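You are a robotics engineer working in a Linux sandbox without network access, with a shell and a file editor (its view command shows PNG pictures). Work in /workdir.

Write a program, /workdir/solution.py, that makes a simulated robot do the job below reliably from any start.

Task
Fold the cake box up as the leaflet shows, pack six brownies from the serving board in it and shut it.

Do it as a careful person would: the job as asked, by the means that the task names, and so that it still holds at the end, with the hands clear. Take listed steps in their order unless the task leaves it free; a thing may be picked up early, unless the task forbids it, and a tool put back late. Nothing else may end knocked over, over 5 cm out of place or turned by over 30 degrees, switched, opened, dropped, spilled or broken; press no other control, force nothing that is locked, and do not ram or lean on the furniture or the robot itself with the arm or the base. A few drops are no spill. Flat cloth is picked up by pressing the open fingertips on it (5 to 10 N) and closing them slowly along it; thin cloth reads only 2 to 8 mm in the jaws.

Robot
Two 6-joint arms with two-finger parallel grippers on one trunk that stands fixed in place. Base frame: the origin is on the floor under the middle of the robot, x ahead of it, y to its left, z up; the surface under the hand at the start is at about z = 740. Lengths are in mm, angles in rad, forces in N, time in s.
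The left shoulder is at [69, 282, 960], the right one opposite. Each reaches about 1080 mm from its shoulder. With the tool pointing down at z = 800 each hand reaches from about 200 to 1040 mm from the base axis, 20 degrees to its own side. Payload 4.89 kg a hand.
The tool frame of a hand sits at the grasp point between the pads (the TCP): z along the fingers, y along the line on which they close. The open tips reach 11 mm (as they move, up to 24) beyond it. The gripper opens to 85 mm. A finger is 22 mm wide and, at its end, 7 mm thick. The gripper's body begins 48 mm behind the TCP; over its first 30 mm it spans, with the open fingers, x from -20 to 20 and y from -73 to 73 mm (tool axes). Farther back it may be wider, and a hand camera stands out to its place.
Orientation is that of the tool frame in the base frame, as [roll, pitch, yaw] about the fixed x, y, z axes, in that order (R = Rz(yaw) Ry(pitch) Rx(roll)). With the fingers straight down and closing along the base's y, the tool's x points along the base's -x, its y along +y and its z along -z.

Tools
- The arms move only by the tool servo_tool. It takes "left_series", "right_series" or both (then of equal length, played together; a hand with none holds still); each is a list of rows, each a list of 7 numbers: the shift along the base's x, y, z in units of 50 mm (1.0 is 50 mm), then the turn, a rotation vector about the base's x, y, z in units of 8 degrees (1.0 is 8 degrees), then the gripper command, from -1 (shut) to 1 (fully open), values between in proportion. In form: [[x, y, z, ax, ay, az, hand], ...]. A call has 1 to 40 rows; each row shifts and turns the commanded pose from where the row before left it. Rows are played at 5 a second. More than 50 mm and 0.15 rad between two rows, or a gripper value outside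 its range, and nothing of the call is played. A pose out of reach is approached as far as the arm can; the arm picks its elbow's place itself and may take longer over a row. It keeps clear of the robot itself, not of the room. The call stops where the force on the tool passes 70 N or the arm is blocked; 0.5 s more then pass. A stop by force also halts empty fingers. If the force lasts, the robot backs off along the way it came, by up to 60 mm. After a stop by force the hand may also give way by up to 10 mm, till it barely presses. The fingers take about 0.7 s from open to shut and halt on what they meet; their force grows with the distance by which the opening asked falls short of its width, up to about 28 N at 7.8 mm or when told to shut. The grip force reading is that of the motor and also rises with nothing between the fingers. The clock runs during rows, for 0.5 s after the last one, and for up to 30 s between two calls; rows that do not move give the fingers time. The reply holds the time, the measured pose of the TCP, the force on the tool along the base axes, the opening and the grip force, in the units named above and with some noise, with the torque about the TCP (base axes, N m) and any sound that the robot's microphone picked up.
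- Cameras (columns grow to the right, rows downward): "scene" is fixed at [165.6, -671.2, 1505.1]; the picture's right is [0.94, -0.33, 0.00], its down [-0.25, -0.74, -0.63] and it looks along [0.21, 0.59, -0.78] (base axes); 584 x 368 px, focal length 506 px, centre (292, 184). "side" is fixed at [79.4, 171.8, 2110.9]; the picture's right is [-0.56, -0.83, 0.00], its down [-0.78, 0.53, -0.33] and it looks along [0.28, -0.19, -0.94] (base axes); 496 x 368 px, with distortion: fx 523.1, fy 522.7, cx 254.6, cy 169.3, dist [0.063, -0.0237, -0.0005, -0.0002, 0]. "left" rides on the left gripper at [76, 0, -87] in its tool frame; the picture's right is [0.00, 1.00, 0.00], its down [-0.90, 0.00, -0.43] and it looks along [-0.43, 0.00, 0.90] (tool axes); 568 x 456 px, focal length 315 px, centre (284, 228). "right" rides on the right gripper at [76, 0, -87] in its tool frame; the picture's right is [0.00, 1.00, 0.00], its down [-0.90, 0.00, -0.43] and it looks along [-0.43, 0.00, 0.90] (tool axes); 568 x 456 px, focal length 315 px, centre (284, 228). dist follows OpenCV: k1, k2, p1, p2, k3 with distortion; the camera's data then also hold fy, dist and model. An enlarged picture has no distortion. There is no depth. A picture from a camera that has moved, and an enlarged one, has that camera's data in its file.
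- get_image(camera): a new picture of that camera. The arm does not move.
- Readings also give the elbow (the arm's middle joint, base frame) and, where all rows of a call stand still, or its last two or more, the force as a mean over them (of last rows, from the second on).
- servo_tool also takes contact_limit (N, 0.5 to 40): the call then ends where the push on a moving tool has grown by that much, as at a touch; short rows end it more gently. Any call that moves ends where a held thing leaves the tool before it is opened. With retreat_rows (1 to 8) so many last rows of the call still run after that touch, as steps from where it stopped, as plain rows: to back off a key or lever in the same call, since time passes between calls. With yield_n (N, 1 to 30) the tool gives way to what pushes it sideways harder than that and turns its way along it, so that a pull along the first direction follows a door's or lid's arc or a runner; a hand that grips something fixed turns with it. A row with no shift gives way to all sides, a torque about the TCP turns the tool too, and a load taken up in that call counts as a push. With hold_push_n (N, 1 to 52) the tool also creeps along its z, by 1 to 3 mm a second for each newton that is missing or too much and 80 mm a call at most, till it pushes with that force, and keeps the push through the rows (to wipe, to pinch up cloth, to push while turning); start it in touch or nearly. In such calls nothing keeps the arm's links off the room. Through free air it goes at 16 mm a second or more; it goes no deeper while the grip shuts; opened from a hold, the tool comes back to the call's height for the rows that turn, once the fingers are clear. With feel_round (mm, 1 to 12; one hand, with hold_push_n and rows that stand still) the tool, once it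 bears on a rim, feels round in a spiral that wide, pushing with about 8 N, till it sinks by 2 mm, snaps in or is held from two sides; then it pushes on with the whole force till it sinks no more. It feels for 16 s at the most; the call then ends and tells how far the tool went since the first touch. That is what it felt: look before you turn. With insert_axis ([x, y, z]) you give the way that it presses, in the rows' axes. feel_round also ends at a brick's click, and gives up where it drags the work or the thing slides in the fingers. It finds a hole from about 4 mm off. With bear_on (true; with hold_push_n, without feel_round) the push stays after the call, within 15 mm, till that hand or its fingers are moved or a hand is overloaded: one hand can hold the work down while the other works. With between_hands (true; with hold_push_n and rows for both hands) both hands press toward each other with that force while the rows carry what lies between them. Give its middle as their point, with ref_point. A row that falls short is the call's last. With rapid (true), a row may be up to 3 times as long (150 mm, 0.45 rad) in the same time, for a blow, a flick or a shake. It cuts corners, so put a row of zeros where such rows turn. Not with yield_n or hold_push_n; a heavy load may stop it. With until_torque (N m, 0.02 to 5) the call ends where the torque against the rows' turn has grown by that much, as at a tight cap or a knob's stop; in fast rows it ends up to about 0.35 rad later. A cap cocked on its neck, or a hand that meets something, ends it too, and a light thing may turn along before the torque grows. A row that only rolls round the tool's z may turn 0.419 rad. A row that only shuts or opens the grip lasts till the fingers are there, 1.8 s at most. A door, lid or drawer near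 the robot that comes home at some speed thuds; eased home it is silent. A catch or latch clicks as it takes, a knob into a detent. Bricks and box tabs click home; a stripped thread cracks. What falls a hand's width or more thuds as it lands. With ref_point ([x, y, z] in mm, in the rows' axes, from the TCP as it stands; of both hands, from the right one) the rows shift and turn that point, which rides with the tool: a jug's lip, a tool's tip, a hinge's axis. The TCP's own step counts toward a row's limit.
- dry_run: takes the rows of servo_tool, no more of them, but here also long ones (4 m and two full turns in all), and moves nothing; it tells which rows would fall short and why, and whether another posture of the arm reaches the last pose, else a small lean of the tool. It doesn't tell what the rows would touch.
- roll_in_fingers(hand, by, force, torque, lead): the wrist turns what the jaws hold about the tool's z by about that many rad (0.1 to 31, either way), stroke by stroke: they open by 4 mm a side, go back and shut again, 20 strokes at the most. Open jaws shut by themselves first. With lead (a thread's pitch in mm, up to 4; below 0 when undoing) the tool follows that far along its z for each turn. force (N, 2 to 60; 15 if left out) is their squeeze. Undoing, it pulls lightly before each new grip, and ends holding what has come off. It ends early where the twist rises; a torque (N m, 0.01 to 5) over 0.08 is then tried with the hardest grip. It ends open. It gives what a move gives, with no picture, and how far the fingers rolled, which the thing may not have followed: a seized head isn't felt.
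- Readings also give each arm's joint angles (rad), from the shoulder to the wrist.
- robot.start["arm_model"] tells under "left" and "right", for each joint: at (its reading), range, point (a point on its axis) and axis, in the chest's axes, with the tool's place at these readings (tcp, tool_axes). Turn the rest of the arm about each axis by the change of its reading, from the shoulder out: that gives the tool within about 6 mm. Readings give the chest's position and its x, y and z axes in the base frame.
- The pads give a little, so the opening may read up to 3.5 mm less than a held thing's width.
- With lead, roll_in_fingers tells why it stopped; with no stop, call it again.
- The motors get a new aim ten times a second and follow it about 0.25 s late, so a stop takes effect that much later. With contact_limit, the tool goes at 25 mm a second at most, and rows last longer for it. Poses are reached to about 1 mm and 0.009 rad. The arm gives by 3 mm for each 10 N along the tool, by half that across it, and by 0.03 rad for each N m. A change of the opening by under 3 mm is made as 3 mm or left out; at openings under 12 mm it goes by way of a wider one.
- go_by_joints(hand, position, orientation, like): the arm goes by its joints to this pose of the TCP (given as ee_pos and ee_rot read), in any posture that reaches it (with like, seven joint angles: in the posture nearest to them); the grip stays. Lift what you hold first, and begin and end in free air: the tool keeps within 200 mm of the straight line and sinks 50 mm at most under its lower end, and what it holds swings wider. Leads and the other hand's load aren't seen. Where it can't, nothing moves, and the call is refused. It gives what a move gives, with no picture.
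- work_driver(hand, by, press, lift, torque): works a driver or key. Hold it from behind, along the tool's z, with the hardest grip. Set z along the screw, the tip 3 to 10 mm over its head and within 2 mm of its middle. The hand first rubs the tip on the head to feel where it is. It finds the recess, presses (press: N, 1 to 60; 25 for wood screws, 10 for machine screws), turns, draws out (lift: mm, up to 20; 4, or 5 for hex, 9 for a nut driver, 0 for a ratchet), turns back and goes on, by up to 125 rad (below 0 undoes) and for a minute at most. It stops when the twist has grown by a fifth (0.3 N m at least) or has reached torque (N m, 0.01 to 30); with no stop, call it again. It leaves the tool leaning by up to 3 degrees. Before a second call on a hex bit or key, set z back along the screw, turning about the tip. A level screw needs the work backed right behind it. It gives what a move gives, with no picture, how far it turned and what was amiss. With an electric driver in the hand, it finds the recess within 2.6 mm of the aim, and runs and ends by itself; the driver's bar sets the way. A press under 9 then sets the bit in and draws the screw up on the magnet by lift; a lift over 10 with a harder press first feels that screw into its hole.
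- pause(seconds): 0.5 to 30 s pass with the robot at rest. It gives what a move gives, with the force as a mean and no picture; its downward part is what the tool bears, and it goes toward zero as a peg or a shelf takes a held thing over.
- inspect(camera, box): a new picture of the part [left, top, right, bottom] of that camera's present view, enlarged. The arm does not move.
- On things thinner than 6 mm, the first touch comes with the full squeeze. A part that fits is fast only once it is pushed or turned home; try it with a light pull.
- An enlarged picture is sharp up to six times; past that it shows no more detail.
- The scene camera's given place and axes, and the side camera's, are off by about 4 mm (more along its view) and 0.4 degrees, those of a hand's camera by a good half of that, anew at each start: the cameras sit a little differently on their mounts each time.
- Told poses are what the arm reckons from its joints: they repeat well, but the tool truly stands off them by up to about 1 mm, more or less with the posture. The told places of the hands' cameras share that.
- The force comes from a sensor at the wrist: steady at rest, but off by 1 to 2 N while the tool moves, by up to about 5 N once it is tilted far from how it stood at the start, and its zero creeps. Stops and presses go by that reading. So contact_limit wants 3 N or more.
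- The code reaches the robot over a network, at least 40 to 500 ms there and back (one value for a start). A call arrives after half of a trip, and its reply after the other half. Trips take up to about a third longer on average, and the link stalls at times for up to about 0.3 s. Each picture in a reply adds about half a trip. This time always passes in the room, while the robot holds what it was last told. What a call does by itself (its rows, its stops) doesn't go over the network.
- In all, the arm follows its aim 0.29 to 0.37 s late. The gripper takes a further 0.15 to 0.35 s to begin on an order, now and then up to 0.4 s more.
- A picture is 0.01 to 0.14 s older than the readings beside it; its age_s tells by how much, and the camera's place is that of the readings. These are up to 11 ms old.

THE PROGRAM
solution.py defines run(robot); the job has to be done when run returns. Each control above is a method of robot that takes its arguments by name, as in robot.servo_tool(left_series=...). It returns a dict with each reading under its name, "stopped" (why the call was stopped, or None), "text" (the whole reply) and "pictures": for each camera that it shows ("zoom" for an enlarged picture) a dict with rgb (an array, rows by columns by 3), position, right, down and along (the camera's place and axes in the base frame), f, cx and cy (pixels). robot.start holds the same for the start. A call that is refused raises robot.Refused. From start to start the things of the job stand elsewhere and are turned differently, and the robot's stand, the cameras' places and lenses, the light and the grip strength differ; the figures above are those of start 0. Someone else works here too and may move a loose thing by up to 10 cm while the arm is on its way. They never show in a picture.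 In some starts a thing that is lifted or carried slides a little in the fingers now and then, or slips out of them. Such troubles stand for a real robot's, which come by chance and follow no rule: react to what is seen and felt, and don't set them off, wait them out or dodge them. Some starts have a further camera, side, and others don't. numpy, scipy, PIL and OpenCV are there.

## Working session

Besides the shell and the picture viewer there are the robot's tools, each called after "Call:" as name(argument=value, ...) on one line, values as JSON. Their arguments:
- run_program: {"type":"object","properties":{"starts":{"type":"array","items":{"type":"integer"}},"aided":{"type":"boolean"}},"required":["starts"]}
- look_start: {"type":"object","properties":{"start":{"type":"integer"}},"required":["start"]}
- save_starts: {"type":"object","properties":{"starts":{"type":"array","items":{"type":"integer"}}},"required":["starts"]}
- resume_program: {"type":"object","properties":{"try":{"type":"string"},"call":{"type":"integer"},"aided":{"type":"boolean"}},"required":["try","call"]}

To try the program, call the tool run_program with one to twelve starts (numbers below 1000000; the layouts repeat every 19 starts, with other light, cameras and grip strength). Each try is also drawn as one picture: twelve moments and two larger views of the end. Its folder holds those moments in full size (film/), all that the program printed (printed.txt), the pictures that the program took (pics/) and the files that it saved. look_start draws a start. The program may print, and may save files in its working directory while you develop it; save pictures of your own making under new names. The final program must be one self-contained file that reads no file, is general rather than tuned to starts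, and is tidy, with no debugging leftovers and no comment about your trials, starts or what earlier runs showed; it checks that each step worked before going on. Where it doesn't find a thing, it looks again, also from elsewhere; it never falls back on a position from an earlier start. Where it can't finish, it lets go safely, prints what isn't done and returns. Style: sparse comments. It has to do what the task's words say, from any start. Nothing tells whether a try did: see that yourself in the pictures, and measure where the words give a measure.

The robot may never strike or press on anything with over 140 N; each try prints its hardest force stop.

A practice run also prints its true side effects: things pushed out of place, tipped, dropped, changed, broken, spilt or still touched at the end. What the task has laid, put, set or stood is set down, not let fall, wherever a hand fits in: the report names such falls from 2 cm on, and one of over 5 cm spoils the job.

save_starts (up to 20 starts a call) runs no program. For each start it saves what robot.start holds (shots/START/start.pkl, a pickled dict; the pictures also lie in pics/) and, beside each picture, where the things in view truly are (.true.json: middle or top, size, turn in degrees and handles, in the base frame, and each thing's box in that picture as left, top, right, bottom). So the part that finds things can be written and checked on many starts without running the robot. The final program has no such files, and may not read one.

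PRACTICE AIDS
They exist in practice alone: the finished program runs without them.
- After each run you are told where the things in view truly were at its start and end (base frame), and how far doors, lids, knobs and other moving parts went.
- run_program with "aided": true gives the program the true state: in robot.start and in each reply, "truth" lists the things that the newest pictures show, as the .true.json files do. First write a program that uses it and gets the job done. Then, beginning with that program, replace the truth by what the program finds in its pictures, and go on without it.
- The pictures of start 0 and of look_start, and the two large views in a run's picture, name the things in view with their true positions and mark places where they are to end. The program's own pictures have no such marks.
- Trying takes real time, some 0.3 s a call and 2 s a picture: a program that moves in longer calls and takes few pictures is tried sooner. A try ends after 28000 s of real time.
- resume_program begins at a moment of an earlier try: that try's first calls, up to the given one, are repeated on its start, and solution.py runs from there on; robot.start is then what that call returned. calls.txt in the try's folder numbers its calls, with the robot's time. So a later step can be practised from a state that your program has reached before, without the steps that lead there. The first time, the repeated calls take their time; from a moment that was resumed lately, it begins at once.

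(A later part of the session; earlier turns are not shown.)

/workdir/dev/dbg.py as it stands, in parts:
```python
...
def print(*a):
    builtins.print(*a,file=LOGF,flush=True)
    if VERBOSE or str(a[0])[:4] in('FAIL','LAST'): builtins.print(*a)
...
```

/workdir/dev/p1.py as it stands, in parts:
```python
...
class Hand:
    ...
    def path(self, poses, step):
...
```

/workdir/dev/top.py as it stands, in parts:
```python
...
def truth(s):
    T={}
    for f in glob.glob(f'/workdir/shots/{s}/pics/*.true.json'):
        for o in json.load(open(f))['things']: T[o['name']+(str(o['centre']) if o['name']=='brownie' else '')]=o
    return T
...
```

Call:
run_program(starts=[29,30,31,32,35,37], aided=true)

```text
start 29: the program ran to its end; ended at 866 s after 326 calls; force stops 0; side effects: none; picture: runs/084_start29/film.png
truly, at the start (base frame, mm): cake box middle [617.0, 173.0, 742.0], turned -67.0 degrees; brownie middle [739.0, 25.0, 759.0], turned 43.0 degrees; cake box inside top [619.0, 174.0, 743.0], turned -67.0 degrees; brownie middle [788.0, 77.0, 759.0], turned 47.0 degrees; brownie middle [690.0, -28.0, 759.0], turned 50.0 degrees; brownie middle [635.0, -75.0, 759.0], turned 46.0 degrees; brownie middle [536.0, -180.0, 759.0], turned 48.0 degrees; brownie middle [586.0, -127.0, 759.0], turned 41.0 degrees; cake box left front ear middle [479.0, 224.0, 742.0], turned to -0.0 degrees (shut 90.0, open 0.0); cake box left side middle [578.0, 266.0, 742.0], turned to -0.0 degrees (shut 90.0, open 0.0); cake box front wall middle [519.0, 132.0, 742.0], turned to -0.0 degrees (shut 90.0, open 0.0); cake box wall top middle [498.0, 123.0, 742.0], turned to 0.0 degrees (shut 90.0, open 0.0); cake box inner wall middle [478.0, 114.0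, 742.0], turned to 0.0 degrees (shut 90.0, open 0.0); leaflet middle [760.0, -198.0, 873.0], turned -136.0 degrees; serving board middle [661.0, -50.0, 744.0], turned 45.0 degrees; cake box left back ear middle [675.0, 307.0, 742.0], turned to 0.0 degrees (shut 90.0, open 0.0)
truly, at the end (base frame, mm): cake box middle [528.0, 87.0, 741.0], turned -47.0 degrees; brownie middle [475.0, 102.0, 754.0], turned 44.0 degrees; cake box inside top [529.0, 88.0, 743.0], turned -47.0 degrees; brownie middle [506.0, 69.0, 754.0], turned 44.0 degrees; brownie middle [538.0, 35.0, 754.0], turned 44.0 degrees; brownie middle [519.0, 143.0, 754.0], turned 44.0 degrees; brownie middle [551.0, 110.0, 754.0], turned 44.0 degrees; brownie middle [582.0, 77.0, 754.0], turned 44.0 degrees; cake box left back ear middle [547.0, 188.0, 761.0], turned to 89.3 degrees (shut 90.0, open 0.0); cake box left lid wing middle [478.0, 146.0, 765.0], turned to 92.1 degrees (shut 90.0, open 0.0); cake box left side middle [471.0, 146.0, 761.0], turned to 89.0 degrees (shut 90.0, open 0.0); leaflet middle [760.0, -198.0, 873.0], turned -136.0 degrees; cake box back wall middle [591.0, 147.0, 761.0], turned to 86.8 degrees (shut 90.0, open 0.0); cake box lid middle [533.0, 92.0, 780.0], turned to 93.6 degrees (shut 90.0, open 0.0); cake box right front ear middle [507.0, -12.0, 761.0], turned to 89.5 degrees (shut 90.0, open 0.0)
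truly, parts that move: cake box left front ear turns from 90 (shut) to 0 (open) degrees: -0 at the start, -57.4 to 159.6 on the way, 89.5 at the end; cake box left side turns from 90 (shut) to 0 (open) degrees: -0 at the start, -0 to 154.3 on the way, 89 at the end; cake box front wall turns from 90 (shut) to 0 (open) degrees: -0 at the start, -0.1 to 90.6 on the way, 89.2 at the end; cake box wall top turns from 90 (shut) to 0 (open) degrees: 0 at the start, 0 to 100.6 on the way, 88.6 at the end; cake box inner wall turns from 90 (shut) to 0 (open) degrees: 0 at the start, -1.4 to 112.9 on the way, 90.4 at the end; cake box left back ear turns from 90 (shut) to 0 (open) degrees: 0 at the start, -57.4 to 158.7 on the way, 89.3 at the end; cake box right front ear turns from 90 (shut) to 0 (open) degrees: -0 at the start, -56.9 to 155.5 on the way, 89.5 at the end; cake box right side turns from 90 (shut) to 0 (open) degrees: -0 at the start, -0 to 154.1 on the way, 89 at the end
LAST 7 shutting call 326 t866 bw=87 Lbe=89 Llidwg=92 Ls=89 lid=94 Rfe=90

start 30: the program ran to its end; ended at 829 s after 328 calls; force stops 0; side effects: none; picture: runs/084_start30/film.png
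truly, at the start (base frame, mm): cake box middle [423.0, -108.0, 741.0], turned -147.0 degrees; brownie middle [634.0, 180.0, 759.0], turned -83.0 degrees; cake box inside top [424.0, -109.0, 743.0], turned -147.0 degrees; brownie middle [664.0, -178.0, 759.0], turned -84.0 degrees; brownie middle [648.0, -35.0, 759.0], turned -81.0 degrees; brownie middle [649.0, 37.0, 759.0], turned -85.0 degrees; brownie middle [656.0, -107.0, 759.0], turned -88.0 degrees; brownie middle [642.0, 109.0, 759.0], turned -90.0 degrees; cake box back wall middle [481.0, -197.0, 741.0], turned to -0.0 degrees (shut 90.0, open 0.0); cake box left back ear middle [565.0, -140.0, 741.0], turned to 0.0 degrees (shut 90.0, open 0.0); cake box lid middle [537.0, -281.0, 741.0], turned to 0.0 degrees (shut 90.0, open 0.0); cake box left lid wing middle [615.0, -233.0, 741.0], turned to 0.0 degrees (shut 90.0, open 0.0); cake box right back ear middle [397.0, -251.0, 741.0], turned to 0.0 degrees (shut 90.0, open 0.0); cake box right lid wing middle [462.0, -334.0, 741.0], turned to 0.0 degrees (shut 90.0, open 0.0); cake box left side middle [507.0, -52.0, 741.0], turned to 0.0 degrees (shut 90.0, open 0.0); cake box lid flap middle [590.0, -361.0, 741.0], turned to 0.0 degrees (shut 90.0, open 0.0)
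truly, at the end (base frame, mm): cake box middle [456.0, -5.0, 741.0], turned -175.0 degrees; brownie middle [408.0, 20.0, 754.0], turned -85.0 degrees; cake box inside top [456.0, -7.0, 743.0], turned -175.0 degrees; brownie middle [454.0, 23.0, 754.0], turned -85.0 degrees; brownie middle [500.0, 27.0, 754.0], turned -85.0 degrees; brownie middle [413.0, -42.0, 754.0], turned -85.0 degrees; brownie middle [460.0, -37.0, 754.0], turned -85.0 degrees; brownie middle [504.0, -33.0, 754.0], turned -85.0 degrees; snowman head middle [653.0, 413.0, 767.0], turned -90.0 degrees; wafer roll middle [595.0, 485.0, 762.0], turned 0.0 degrees; snowman body middle [653.0, 463.0, 766.0], turned -90.0 degrees; cake box wall top middle [449.0, 78.0, 781.0], turned to 84.1 degrees (shut 90.0, open 0.0); candy stick middle [653.0, 511.0, 776.0], turned -90.0 degrees; cake box back wall middle [464.0, -93.0, 761.0], turned to 86.8 degrees (shut 90.0, open 0.0); cake box right back ear middle [404.0, -94.0, 761.0], turned to 89.5 degrees (shut 90.0, open 0.0); cake box front wall middle [449.0, 81.0, 761.0], turned to 89.2 degrees (shut 90.0, open 0.0)
truly, parts that move: cake box back wall turns from 90 (shut) to 0 (open) degrees: -0 at the start, -0.4 to 90.6 on the way, 86.8 at the end; cake box left back ear turns from 90 (shut) to 0 (open) degrees: 0 at the start, -28.1 to 160 on the way, 89.5 at the end; cake box lid turns from 90 (shut) to 0 (open) degrees: 0 at the start, -0.6 to 94 on the way, 94 at the end; cake box left lid wing turns from 90 (shut) to 0 (open) degrees: 0 at the start, 0 to 172 on the way, 92 at the end; cake box right back ear turns from 90 (shut) to 0 (open) degrees: 0 at the start, -47.3 to 151.3 on the way, 89.5 at the end; cake box right lid wing turns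 from 90 (shut) to 0 (open) degrees: 0 at the start, 0 to 172 on the way, 92.3 at the end; cake box left side turns from 90 (shut) to 0 (open) degrees: 0 at the start, 0 to 146.7 on the way, 89.1 at the end; cake box lid flap turns from 90 (shut) to 0 (open) degrees: 0 at the start, 0 to 98.5 on the way, 85.3 at the end
LAST 7 shutting call 328 t829 bw=87 fw=89 Rbe=90 wtop=84

start 31: the program ran to its end; ended at 916 s after 332 calls; force stops 0; side effects: brownie broken; picture: runs/084_start31/film.png
truly, at the start (base frame, mm): cake box middle [529.0, -12.0, 741.0], turned 113.0 degrees; brownie middle [822.0, 1.0, 759.0], turned -129.0 degrees; cake box inside top [528.0, -13.0, 743.0], turned 113.0 degrees; brownie middle [677.0, -160.0, 759.0], turned -127.0 degrees; brownie middle [776.0, -55.0, 759.0], turned -136.0 degrees; brownie middle [730.0, -110.0, 759.0], turned -131.0 degrees; brownie middle [585.0, -270.0, 759.0], turned -130.0 degrees; brownie middle [631.0, -215.0, 759.0], turned -134.0 degrees; cake box right front ear middle [589.0, 123.0, 741.0], turned to 0.0 degrees (shut 90.0, open 0.0); cake box left back ear middle [471.0, -146.0, 741.0], turned to 0.0 degrees (shut 90.0, open 0.0); cake box left lid wing middle [371.0, -178.0, 741.0], turned to 0.0 degrees (shut 90.0, open 0.0); leaflet middle [798.0, -289.0, 873.0], turned -138.0 degrees; cake box inner wall middle [669.0, 47.0, 741.0], turned to 0.0 degrees (shut 90.0, open 0.0); cake box wall top middle [648.0, 38.0, 741.0], turned to 0.0 degrees (shut 90.0, open 0.0); cake box right side middle [490.0, 81.0, 741.0], turned to 0.0 degrees (shut 90.0, open 0.0); cake box front wall middle [627.0, 29.0, 741.0], turned to -0.0 degrees (shut 90.0, open 0.0)
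truly, at the end (base frame, mm): cake box middle [661.0, 111.0, 741.0], turned 140.0 degrees; brownie middle [646.0, 163.0, 754.0], turned -130.0 degrees; cake box inside top [660.0, 109.0, 743.0], turned 140.0 degrees; brownie middle [680.0, 133.0, 754.0], turned -130.0 degrees; brownie middle [715.0, 104.0, 754.0], turned -130.0 degrees; brownie middle [606.0, 117.0, 754.0], turned -130.0 degrees; brownie middle [641.0, 88.0, 754.0], turned -130.0 degrees; brownie middle [676.0, 58.0, 754.0], turned -130.0 degrees; leaflet middle [798.0, -289.0, 873.0], turned -138.0 degrees
truly, parts that move: cake box right front ear turns from 90 (shut) to 0 (open) degrees: 0 at the start, -58 to 159.2 on the way, 89.5 at the end; cake box left back ear turns from 90 (shut) to 0 (open) degrees: 0 at the start, -39.9 to 159.9 on the way, 89.2 at the end; cake box left lid wing turns from 90 (shut) to 0 (open) degrees: 0 at the start, 0 to 172 on the way, 92.4 at the end; cake box inner wall turns from 90 (shut) to 0 (open) degrees: 0 at the start, -1.6 to 108.8 on the way, 87.2 at the end; cake box wall top turns from 90 (shut) to 0 (open) degrees: 0 at the start, 0 to 108.6 on the way, 91.7 at the end; cake box right side turns from 90 (shut) to 0 (open) degrees: 0 at the start, 0 to 154.4 on the way, 89.1 at the end; cake box front wall turns from 90 (shut) to 0 (open) degrees: -0 at the start, -0 to 90.6 on the way, 89.2 at the end; cake box left side turns from 90 (shut) to 0 (open) degrees: 0 at the start, 0 to 149.7 on the way, 89.1 at the end
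LAST 7 shutting call 332 t916

start 32: the program ran to its end; ended at 876 s after 323 calls; force stops 0; side effects: none; picture: runs/084_start32/film.png
truly, at the start (base frame, mm): cake box middle [742.0, 198.0, 741.0], turned 135.0 degrees; brownie middle [747.0, -111.0, 759.0], turned -129.0 degrees; cake box inside top [741.0, 197.0, 743.0], turned 135.0 degrees; brownie middle [981.0, 162.0, 759.0], turned -128.0 degrees; brownie middle [838.0, 1.0, 759.0], turned -126.0 degrees; brownie middle [935.0, 107.0, 759.0], turned -135.0 degrees; brownie middle [890.0, 51.0, 759.0], turned -130.0 degrees; brownie middle [792.0, -55.0, 759.0], turned -133.0 degrees; cake box right side middle [671.0, 269.0, 741.0], turned to 0.0 degrees (shut 90.0, open 0.0); cake box right front ear middle [747.0, 345.0, 741.0], turned to 0.0 degrees (shut 90.0, open 0.0); cake box front wall middle [817.0, 273.0, 741.0], turned to -0.0 degrees (shut 90.0, open 0.0); cake box right back ear middle [596.0, 194.0, 741.0], turned to 0.0 degrees (shut 90.0, open 0.0); cake box wall top middle [834.0, 289.0, 741.0], turned to 0.0 degrees (shut 90.0, open 0.0); cake box inner wall middle [849.0, 305.0, 741.0], turned to 0.0 degrees (shut 90.0, open 0.0); cake box back wall middle [667.0, 122.0, 741.0], turned to -0.0 degrees (shut 90.0, open 0.0); cake box left side middle [814.0, 126.0, 741.0], turned to 0.0 degrees (shut 90.0, open 0.0)
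truly, at the end (base frame, mm): cake box middle [726.0, 167.0, 741.0], turned 141.0 degrees; brownie middle [709.0, 219.0, 754.0], turned -129.0 degrees; cake box inside top [725.0, 166.0, 743.0], turned 141.0 degrees; brownie middle [744.0, 191.0, 754.0], turned -129.0 degrees; brownie middle [780.0, 163.0, 754.0], turned -129.0 degrees; brownie middle [671.0, 172.0, 754.0], turned -129.0 degrees; brownie middle [706.0, 144.0, 754.0], turned -129.0 degrees; brownie middle [743.0, 116.0, 754.0], turned -129.0 degrees
truly, parts that move: cake box right side turns from 90 (shut) to 0 (open) degrees: 0 at the start, 0 to 147.1 on the way, 89.2 at the end; cake box right front ear turns from 90 (shut) to 0 (open) degrees: 0 at the start, -29.3 to 160 on the way, 89.5 at the end; cake box front wall turns from 90 (shut) to 0 (open) degrees: -0 at the start, -0.1 to 90.7 on the way, 89.2 at the end; cake box right back ear turns from 90 (shut) to 0 (open) degrees: 0 at the start, -29.3 to 157.3 on the way, 89.4 at the end; cake box wall top turns from 90 (shut) to 0 (open) degrees: 0 at the start, 0 to 102.6 on the way, 89.3 at the end; cake box inner wall turns from 90 (shut) to 0 (open) degrees: 0 at the start, -1.9 to 111.7 on the way, 89.6 at the end; cake box back wall turns from 90 (shut) to 0 (open) degrees: -0 at the start, -0.1 to 90.6 on the way, 86.9 at the end; cake box left side turns from 90 (shut) to 0 (open) degrees: 0 at the start, 0 to 146.2 on the way, 89.2 at the end
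LAST 7 shutting call 323 t876

start 35: the program ran to its end; ended at 843 s after 324 calls; force stops 0; side effects: brownie broken; picture: runs/084_start35/film.png
truly, at the start (base frame, mm): cake box middle [670.0, 213.0, 742.0], turned -47.0 degrees; brownie middle [837.0, 91.0, 759.0], turned -138.0 degrees; cake box inside top [671.0, 215.0, 743.0], turned -47.0 degrees; brownie middle [639.0, -117.0, 759.0], turned -132.0 degrees; brownie middle [885.0, 145.0, 759.0], turned -131.0 degrees; brownie middle [687.0, -63.0, 759.0], turned -136.0 degrees; brownie middle [735.0, -10.0, 759.0], turned -129.0 degrees; brownie middle [789.0, 38.0, 759.0], turned -133.0 degrees; cake box left front ear middle [523.0, 213.0, 742.0], turned to -0.0 degrees (shut 90.0, open 0.0); cake box left side middle [601.0, 287.0, 742.0], turned to -0.0 degrees (shut 90.0, open 0.0); cake box front wall middle [593.0, 140.0, 742.0], turned to -0.0 degrees (shut 90.0, open 0.0); cake box wall top middle [576.0, 125.0, 742.0], turned to 0.0 degrees (shut 90.0, open 0.0); cake box inner wall middle [560.0, 109.0, 742.0], turned to 0.0 degrees (shut 90.0, open 0.0); cake box left back ear middle [678.0, 359.0, 742.0], turned to 0.0 degrees (shut 90.0, open 0.0); leaflet middle [885.0, -139.0, 873.0], turned -143.0 degrees; cake box right front ear middle [661.0, 66.0, 742.0], turned to -0.0 degrees (shut 90.0, open 0.0)
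truly, at the end (base frame, mm): cake box middle [599.0, 126.0, 741.0], turned -45.0 degrees; brownie middle [546.0, 138.0, 754.0], turned -135.0 degrees; cake box inside top [601.0, 127.0, 743.0], turned -45.0 degrees; brownie middle [579.0, 105.0, 754.0], turned -136.0 degrees; brownie middle [611.0, 72.0, 754.0], turned -136.0 degrees; brownie middle [589.0, 180.0, 754.0], turned -136.0 degrees; brownie middle [619.0, 150.0, 754.0], turned -135.0 degrees; brownie middle [653.0, 116.0, 754.0], turned -136.0 degrees; cake box left back ear middle [617.0, 227.0, 761.0], turned to 89.2 degrees (shut 90.0, open 0.0); cake box left lid wing middle [549.0, 184.0, 764.0], turned to 92.0 degrees (shut 90.0, open 0.0); cake box left side middle [542.0, 184.0, 761.0], turned to 89.2 degrees (shut 90.0, open 0.0)
truly, parts that move: cake box left front ear turns from 90 (shut) to 0 (open) degrees: -0 at the start, -35 to 158.5 on the way, 89.5 at the end; cake box left side turns from 90 (shut) to 0 (open) degrees: -0 at the start, -0 to 148.4 on the way, 89.2 at the end; cake box front wall turns from 90 (shut) to 0 (open) degrees: -0 at the start, -0 to 90.6 on the way, 89.2 at the end; cake box wall top turns from 90 (shut) to 0 (open) degrees: 0 at the start, 0 to 103.4 on the way, 91.7 at the end; cake box inner wall turns from 90 (shut) to 0 (open) degrees: 0 at the start, -2.1 to 109.2 on the way, 87.3 at the end; cake box left back ear turns from 90 (shut) to 0 (open) degrees: 0 at the start, -34.9 to 157.8 on the way, 89.2 at the end; cake box right front ear turns from 90 (shut) to 0 (open) degrees: -0 at the start, -46.4 to 158 on the way, 89.5 at the end; cake box back wall turns from 90 (shut) to 0 (open) degrees: -0.1 at the start, -0.3 to 90.6 on the way, 86.8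 at the end
LAST 7 shutting call 324 t843 Lbe=89 Llidwg=92 Ls=89

start 37: the program ran to its end; ended at 825 s after 313 calls; force stops 0; side effects: brownie broken; picture: runs/084_start37/film.png
truly, at the start (base frame, mm): cake box middle [719.0, 202.0, 742.0], turned 123.0 degrees; brownie middle [907.0, 145.0, 759.0], turned -133.0 degrees; cake box inside top [717.0, 201.0, 743.0], turned 123.0 degrees; brownie middle [650.0, -108.0, 759.0], turned -134.0 degrees; brownie middle [750.0, -4.0, 759.0], turned -131.0 degrees; brownie middle [857.0, 93.0, 759.0], turned -140.0 degrees; brownie middle [807.0, 41.0, 759.0], turned -135.0 degrees; brownie middle [700.0, -56.0, 759.0], turned -138.0 degrees; cake box right side middle [664.0, 287.0, 742.0], turned to -0.0 degrees (shut 90.0, open 0.0); cake box right front ear middle [754.0, 345.0, 742.0], turned to -0.0 degrees (shut 90.0, open 0.0); cake box right back ear middle [575.0, 229.0, 742.0], turned to 0.0 degrees (shut 90.0, open 0.0); leaflet middle [904.0, -187.0, 873.0], turned -154.0 degrees; cake box front wall middle [808.0, 260.0, 742.0], turned to -0.1 degrees (shut 90.0, open 0.0); cake box wall top middle [827.0, 272.0, 742.0], turned to -0.0 degrees (shut 90.0, open 0.0); cake box back wall middle [630.0, 144.0, 742.0], turned to -0.1 degrees (shut 90.0, open 0.0); cake box inner wall middle [846.0, 284.0, 742.0], turned to 0.0 degrees (shut 90.0, open 0.0)
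truly, at the end (base frame, mm): cake box middle [654.0, 168.0, 741.0], turned 136.0 degrees; brownie middle [642.0, 221.0, 754.0], turned -134.0 degrees; cake box inside top [653.0, 166.0, 743.0], turned 136.0 degrees; brownie middle [674.0, 188.0, 754.0], turned -134.0 degrees; brownie middle [707.0, 156.0, 754.0], turned -134.0 degrees; brownie middle [600.0, 177.0, 754.0], turned -134.0 degrees; brownie middle [633.0, 146.0, 754.0], turned -134.0 degrees; brownie middle [650.0, -108.0, 759.0], turned -134.0 degrees; cake box lid flap middle [471.0, -21.0, 861.0], turned to 47.0 degrees (shut 90.0, open 0.0); cake box right lid wing middle [471.0, 88.0, 818.0], turned to 93.2 degrees (shut 90.0, open 0.0); cake box lid middle [522.0, 31.0, 804.0], turned to -0.6 degrees (shut 90.0, open 0.0); cake box left lid wing middle [580.0, -18.0, 818.0], turned to 93.4 degrees (shut 90.0, open 0.0); cake box right back ear middle [551.0, 147.0, 761.0], turned to 82.3 degrees (shut 90.0, open 0.0); cake box back wall middle [582.0, 94.0, 752.0], turned to 31.6 degrees (shut 90.0, open 0.0); cake box left back ear middle [637.0, 64.0, 761.0], turned to 81.5 degrees (shut 90.0, open 0.0); cake box right side middle [595.0, 225.0, 761.0], turned to 88.8 degrees (shut 90.0, open 0.0)
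truly, parts that move: cake box right side turns from 90 (shut) to 0 (open) degrees: -0 at the start, -0 to 154.1 on the way, 88.8 at the end; cake box right front ear turns from 90 (shut) to 0 (open) degrees: -0 at the start, -56.7 to 160.9 on the way, 89.5 at the end; cake box right back ear turns from 90 (shut) to 0 (open) degrees: 0 at the start, -56.7 to 159.5 on the way, 82.3 at the end; cake box front wall turns from 90 (shut) to 0 (open) degrees: -0.1 at the start, -0.1 to 90.6 on the way, 89.3 at the end; cake box wall top turns from 90 (shut) to 0 (open) degrees: -0 at the start, -0 to 102.2 on the way, 83 at the end; cake box back wall turns from 90 (shut) to 0 (open) degrees: -0.1 at the start, -0.1 to 90.1 on the way, 31.6 at the end; cake box inner wall turns from 90 (shut) to 0 (open) degrees: 0 at the start, -3.6 to 109.8 on the way, 95.8 at the end; cake box left lid wing turns from 90 (shut) to 0 (open) degrees: 0 at the start, 0 to 172 on the way, 93.4 at the end
FAIL Stuck('no more brownies are to be seen') call 313 bw=32 Lbe=82 Llidwg=93 lid=-1 lidflap=47 Rbe=82 Rlidwg=93 Rs=89 [('pack', 997), ('seek_brownies', 987)]
```

```bash
cd /workdir/runs; for s in 29 31 35 37; do echo == $s; awk '/^DONE 5/{f=1} /^DONE 6/{f=0} f' 084_start$s/log.txt | grep -E "w(3[0-9]|2[0-9])\.|STOP|TEXT" | cut -c1-72 | head -24; done; ls 084_start31; cat 084_start31/printed.txt | tail -5
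```

```text
== 29
    224 r [-200.3 -179.6   12. ] w34.8 g1.8 [ 0. -0.  1.] fw=89 inw=90 L
    225 r [ 45.8 -28.8  52. ] w34.8 g1.3 [ 0. -0. -0.] fw=89 inw=90 Lbe=
    226 r [ 45.8 -28.5   7.7] w34.8 g1.3 [ 0. -0. -0.] fw=89 inw=90 Lbe=
    237 r [-196.4 -107.4   12.1] w34.8 g1.8 [ 0. -0.  0.] fw=89 inw=90 R
    238 r [  0.  -28.2  52.2] w34.8 g0.9 [ 0. -1. -0.] fw=89 inw=90 Lbe=
    239 r [  0.3 -28.3   7.2] w34.8 g1.9 [ 0. -1. -0.] fw=89 inw=90 Lbe=
    250 r [-192.1  -34.9   11.3] w34.8 g1.4 [ 0. -0.  0.] fw=89 inw=90 R
    251 r [-45.7 -28.4  51.7] w34.8 g1.2 [-0. -0. -0.] fw=89 inw=90 Lfe=
    252 r [-45.9 -28.2   6.5] w34.8 g1.5 [0. 0. 0.] fw=89 inw=90 Lfe=90 
    263 r [-196.2   36.6   11.7] w34.8 g1.3 [-0. -0.  1.] bw=27 inw=90 R
    264 r [46.4 31.4 51.3] w34.8 g1.8 [ 0. -0. -0.] bw=27 fw=89 inw=90 L
    265 r [46.2 31.7  6.5] w34.8 g1.6 [ 0. -0.  0.] bw=27 fw=89 inw=90 L
    276 r [-192.   108.1   11.5] w34.8 g1.4 [ 0. -0.  1.] bw=27 lid=-1 R
    277 r [ 0.6 31.1 51.3] w34.8 g1.6 [ 0. -0. -0.] bw=27 fw=89 inw=90 L
    278 r [ 0.4 31.5  6.6] w34.8 g2.1 [0. 0. 1.] bw=27 fw=89 inw=90 Lbe=
  STOP 289 stopped in row 8 (left hand): the held thing left the tool; t
    289 l [-189.9  179.2   13.9] w34.8 g0.6 [ 0. -0. -1.] bw=27 Lbe=82 l
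    290 l [-46.5  31.5  52.9] w34.8 g1.1 [-0. -1. -1.] bw=27 fw=89 inw=9
    291 l [-46.3  31.6   8.1] w34.8 g1.4 [-1. -0.  1.] bw=27 fw=89 inw=9
== 31
  STOP 223 stopped in row 8 (left hand): the held thing left the tool; t
    223 l [-194.1  -21.5   12. ] w36.8 g0.2 [ 0. -1. -0.] bw=32 fw=89 in
  STOP 224 stopped in row 5 (left hand): the held thing left the tool; t
    224 l [-194.1  -21.5   11.3] w32.3 g0.8 [ 1. -1. -0.] bw=32 fw=89 in
    225 l [ 45.5 -29.2  52.5] w32.3 g1.3 [ 0. -0. -1.] fw=89 inw=95 Lfe=
    226 l [ 45.7 -29.3   7.8] w32.3 g1.3 [ 1. -1.  0.] fw=89 inw=95 Lfe=
    237 l [-195.2   49.1   12.5] w34.9 g1.4 [ 0. -1.  0.] bw=32 inw=95 L
    238 l [  0.2 -28.8  52.6] w34.9 g1.3 [ 1. -0. -0.] fw=89 inw=95 Lfe=
    239 l [  0.1 -29.    7.5] w34.9 g1.3 [ 1. -1. -0.] fw=89 inw=95 Lfe=
    250 l [-196.6  122.    12.3] w35.1 g1.7 [ 1. -1.  0.] bw=32 Lbe=82 L
    251 l [-46.  -29.4  52.4] w35.1 g1.5 [ 0. -1. -1.] fw=89 inw=95 Lbe=
    252 l [-45.8 -29.1   7.7] w35.1 g1.5 [ 0. -0.  0.] fw=89 inw=95 Lbe=
    263 l [-187.4  194.    11.9] w35.1 g1.4 [ 1. -1.  0.] bw=32 Lbe=82 L
    264 l [46.1 30.2 52. ] w35.1 g1.3 [ 0.  0. -1.] bw=32 fw=89 inw=95 L
    265 l [45.9 30.1  7.1] w35.1 g0.6 [ 1. -1. -0.] bw=32 fw=89 inw=95 L
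    276 l [-187.6  263.9   11.8] w35.1 g1.8 [ 1. -1.  2.] bw=32 Lbe=82 L
    277 l [ 0.8 29.9 51.8] w35.1 g1.1 [ 0. -1.  0.] bw=32 fw=89 inw=95 L
    278 l [ 0.7 30.2  6.8] w35.1 g1.7 [ 1. -1. -0.] bw=32 fw=89 inw=95 L
    289 l [-188.4  336.8   12.2] w34.9 g1.8 [ 1. -1.  2.] bw=32 Lbe=82 L
    290 l [-45.3  30.8  52. ] w34.9 g1.5 [ 1. -1. -0.] bw=32 fw=89 inw=9
    291 l [-45.7  30.9   7.3] w34.9 g1.3 [ 0. -1.  0.] bw=32 fw=89 inw=9
== 35
    221 r [-199.6 -143.4   11.7] w34.6 g1.2 [ 1. -0.  1.] fw=89 inw=96 L
    222 r [ 46.9 -28.3  51.2] w34.6 g1.6 [-0. -1.  1.] fw=89 inw=96 Lbe=
    223 r [ 46.7 -28.3   6.8] w34.6 g1.3 [ 0. -0.  1.] fw=89 inw=96 Lbe=
  STOP 234 stopped in row 8 (right hand): the held thing left the tool; 
    234 r [-195.3  -71.6   11.1] w35.3 g0.4 [ 1. -0.  1.] fw=89 inw=96 R
  STOP 235 stopped in row 5 (right hand): the held thing left the tool; 
    235 r [-195.3  -71.6   10.4] w32.5 g1.2 [1. 0. 1.] fw=89 inw=96 Rbe=
    236 r [ -0.1 -28.7  52.8] w32.5 g1.5 [-0.  0.  0.] fw=89 inw=96 Lbe=
    237 r [ -0.3 -28.7   8.3] w32.5 g0.8 [ 0. -0.  1.] fw=89 inw=96 Lbe=
  STOP 248 stopped in row 8 (right hand): the held thing left the tool; 
    248 r [-191.5   -0.2   12.6] w35.7 g1.5 [ 0. -1.  2.] fw=89 inw=96 R
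    249 r [-46.2 -29.2  53. ] w35.7 g0.9 [-0. -0.  1.] fw=89 inw=96 Lfe=
    250 r [-46.4 -29.1   8.6] w35.3 g1.5 [-0. -1.  0.] fw=89 inw=96 Lfe=
    261 r [-196.3   71.    13. ] w35.3 g2.0 [ 1. -0.  1.] bw=30 lid=-1 R
    262 r [45.6 30.7 52.8] w35.3 g1.6 [ 0. -1.  1.] bw=30 fw=89 inw=96 L
    263 r [45.4 30.7  7.9] w35.3 g1.1 [ 0. -0.  1.] bw=30 fw=89 inw=96 L
    274 l [-195.1  143.6   13.4] w35.3 g1.4 [-0. -0. -0.] bw=30 lid=-1 l
    275 l [-0.4 30.6 53.3] w35.3 g1.5 [-0. -0. -0.] bw=30 fw=89 inw=96 L
    276 l [-0.6 30.7  8. ] w35.3 g1.0 [ 0. -0.  0.] bw=30 fw=89 inw=96 L
  STOP 287 stopped in row 8 (left hand): the held thing left the tool; t
    287 l [-188.5  215.1   13.1] w35.3 g0.6 [ 0. -0. -0.] bw=30 Llidwg=9
    288 l [-46.   30.4  52.5] w35.3 g0.9 [-0. -0. -0.] bw=30 fw=89 inw=9
    289 l [-46.2  30.5   8.3] w35.3 g1.2 [ 0. -0. -0.] bw=30 fw=89 inw=9
== 37
    222 l [-201.1 -158.2   15. ] w35.3 g2.0 [0. 1. 0.] fw=89 inw=96 Lfe=
    223 l [ 45.2 -29.4  54.3] w35.3 g1.7 [-1.  0. -0.] fw=89 inw=96 Lfe=
    224 l [ 44.8 -29.8  10. ] w35.3 g1.5 [-0. -0.  0.] fw=89 inw=96 Lfe=
  STOP 235 stopped in row 8 (left hand): the held thing left the tool; t
    235 l [-200.2  -86.7   11.9] w35.3 g0.7 [ 0. -0.  0.] fw=89 inw=96 L
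    236 l [  0.  -28.9  52.7] w35.3 g0.9 [-1. -0. -0.] fw=89 inw=96 Lfe=
    237 l [  0.  -28.8   7.5] w35.3 g0.3 [ 0. -0.  0.] fw=89 inw=96 Lfe=
    248 l [-199.7  -14.    12.6] w35.3 g0.9 [-0. -0.  0.] bw=32 fw=89 in
    249 l [-46.  -29.3  52.5] w35.3 g1.4 [-0. -0. -0.] fw=89 inw=96 Lbe=
    250 l [-46.2 -29.1   7.7] w35.3 g1.5 [-0. -0. -0.] fw=89 inw=96 Lbe=
    261 l [-190.3   57.8   12.2] w34.7 g1.3 [-0. -0.  0.] bw=32 Lbe=82 L
    262 l [45.6 30.1 52.4] w34.7 g1.9 [-0.  0. -0.] bw=32 fw=89 inw=96 L
    263 l [45.6 30.1  7.1] w34.7 g1.7 [-1. -1.  0.] bw=32 fw=89 inw=96 L
    274 l [-189.4  128.7   12.1] w35.3 g1.1 [ 0. -0.  0.] bw=32 Lbe=82 L
    275 l [-0.1 29.6 52.6] w35.3 g1.1 [-0. -0. -0.] bw=32 fw=89 inw=96 L
    276 l [ 0.1 30.   7.2] w35.3 g1.5 [-1. -0.  0.] bw=32 fw=89 inw=96 L
  STOP 287 stopped in row 8 (left hand): the held thing left the tool; t
    287 l [-189.3  199.6   11.2] w34.4 g0.1 [-0.  0.  0.] bw=32 Lbe=82 L
  STOP 288 stopped in row 5 (left hand): the held thing left the tool; t
    288 l [-189.3  199.6   11.4] w32.0 g0.1 [-0.  0.  0.] bw=32 Lbe=82 L
  STOP 289 stopped in row 5 (left hand): the held thing left the tool; t
    289 l [-189.3  199.6   10.7] w29.5 g1.0 [-0. -0. -0.] bw=32 Lbe=82 L
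    290 l [-46.1  30.7  53.2] w28.4 g0.1 [-0.  0. -0.] bw=32 fw=89 inw=9
    291 l [-46.   30.8   8.3] w28.4 g0.1 [-0. -0.  0.] bw=32 fw=89 inw=9
calls.txt
film
film.png
log.txt
pics
printed.txt
solution.py
state.json
LAST 7 shutting call 332 t916 
```

```bash
cd /workdir/runs; ls 084_start37/pics | grep png | tail -12; grep -n "^ *28[3-9] \|^ *29[0-3] " 084_start37/log.txt | cut -c1-100; grep -n "STOP 28" 084_start37/log.txt; python - <<'E'
import sys; sys.path.insert(0,'/workdir/dev')
from top import truth
for n in (31,35,37): print([o.get('size') for o in truth(n).values() if o['name']=='brownie'])
print([o for o in truth(37).values() if o['name']=='brownie'][0])
E
cat /workdir/dev/x_pk.py
```

```text
305_left.png
315_left.png
319_left.png
329_left.png
333_left.png
344_left.png
347_left.png
351_left.png
354_left.png
357_left.png
360_left.png
363_left.png
123:    283 l [-189.8  199.4   88.2] w52.0 g0.1 [ 0. -0. -0.] bw=32 Lbe=82 Llidwg=93 Ls=88 lid=-1 li
124:    285 l [-188.8  199.7   42.1] w52.0 g0.1 [-0.  0.  0.] bw=32 Lbe=82 Llidwg=93 Ls=88 lid=-1 li
125:    286 l [-189.   199.5   11.8] w52.0 g0.2 [-0.  0.  0.] bw=32 Lbe=82 Llidwg=93 Ls=88 lid=-1 li
127:    287 l [-189.3  199.6   11.2] w34.4 g0.1 [-0.  0.  0.] bw=32 Lbe=82 Llidwg=93 Ls=88 lid=-1 li
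129:    288 l [-189.3  199.6   11.4] w32.0 g0.1 [-0.  0.  0.] bw=32 Lbe=82 Llidwg=93 Ls=88 lid=-1 li
131:    289 l [-189.3  199.6   10.7] w29.5 g1.0 [-0. -0. -0.] bw=32 Lbe=82 Llidwg=93 Ls=88 lid=-1 li
132:    290 l [-46.1  30.7  53.2] w28.4 g0.1 [-0.  0. -0.] bw=32 fw=89 inw=96 Lbe=82 Lfe=90 Ls=88 Rb
133:    291 l [-46.   30.8   8.3] w28.4 g0.1 [-0. -0.  0.] bw=32 fw=89 inw=96 Lbe=82 Lfe=90 Ls=88 Rb
134:    292 l [-46.1  30.8   9.8] w46.8 g0.2 [-0. -0.  0.] bw=32 fw=89 inw=96 Lbe=82 Lfe=90 Ls=88 Rb
135:    293 l [-45.8  30.9  69.2] w46.8 g0.0 [-0. -0. -0.] bw=32 fw=89 inw=96 Lbe=82 Lfe=90 Ls=88 Rb
126:  STOP 287 stopped in row 8 (left hand): the held thing left the tool; the commanded pose is now the measured one
128:  STOP 288 stopped in row 5 (left hand): the held thing left the tool; the commanded pose is now the measured one
130:  STOP 289 stopped in row 5 (left hand): the held thing left the tool; the commanded pose is now the measured one
[[38.0, 38.0, 22.0], [38.0, 38.0, 22.0], [38.0, 38.0, 22.0], [38.0, 38.0, 22.0], [38.0, 38.0, 22.0], [38.0, 38.0, 22.0]]
[[38.0, 38.0, 22.0], [38.0, 38.0, 22.0], [38.0, 38.0, 22.0], [38.0, 38.0, 22.0], [38.0, 38.0, 22.0], [38.0, 38.0, 22.0]]
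[[38.0, 38.0, 22.0], [38.0, 38.0, 22.0], [38.0, 38.0, 22.0], [38.0, 38.0, 22.0], [38.0, 38.0, 22.0], [38.0, 38.0, 22.0]]
{'name': 'brownie', 'centre': [907.0, 145.0, 759.0], 'size': [38.0, 38.0, 22.0], 'yaw': -133.0, 'tilt': 0, 'foot_top_z': [748.0, 770.0], 'box': [168, 312, 177, 329]}
TRACE=[]
def pack(s):
    h=s.front
    def go(b,seq):
        F=Frame(b[0],b[1],s.box.heading+wrap(b[2]-s.box.heading,90),s.box.side)
        at=lambda z,o:F.pose([0,0,z],o)
        h.travel(at(60,52),100); h.move(at(13,52),step=8,rest=1); out=[]
        for o in seq:
            n=s.robot.n; h.move(at(13,o),rest=5 if o<44 else 3)
            if o<44:
                v=[[h.read('gripper_width'),h.read('grasp_force')]]
                for _ in range(2): h.force(); v.append([h.read('gripper_width'),h.read('grasp_force')])
                out.append('%g:w%.1f g%.1f'%(o,*np.mean(v,0)))
        h.move(at(13,52),rest=3); h.move(at(70,52)); print('LAST',' | '.join(out))
    go((671,-136,-132),[41,38,35,32,44,38,35,44,38,35,32,29,44,38,35,44,38,35,32,29,26,44,38,35,32])
    go((620,-187,-139),[34.5,52]*12)
Job.pack=pack
```

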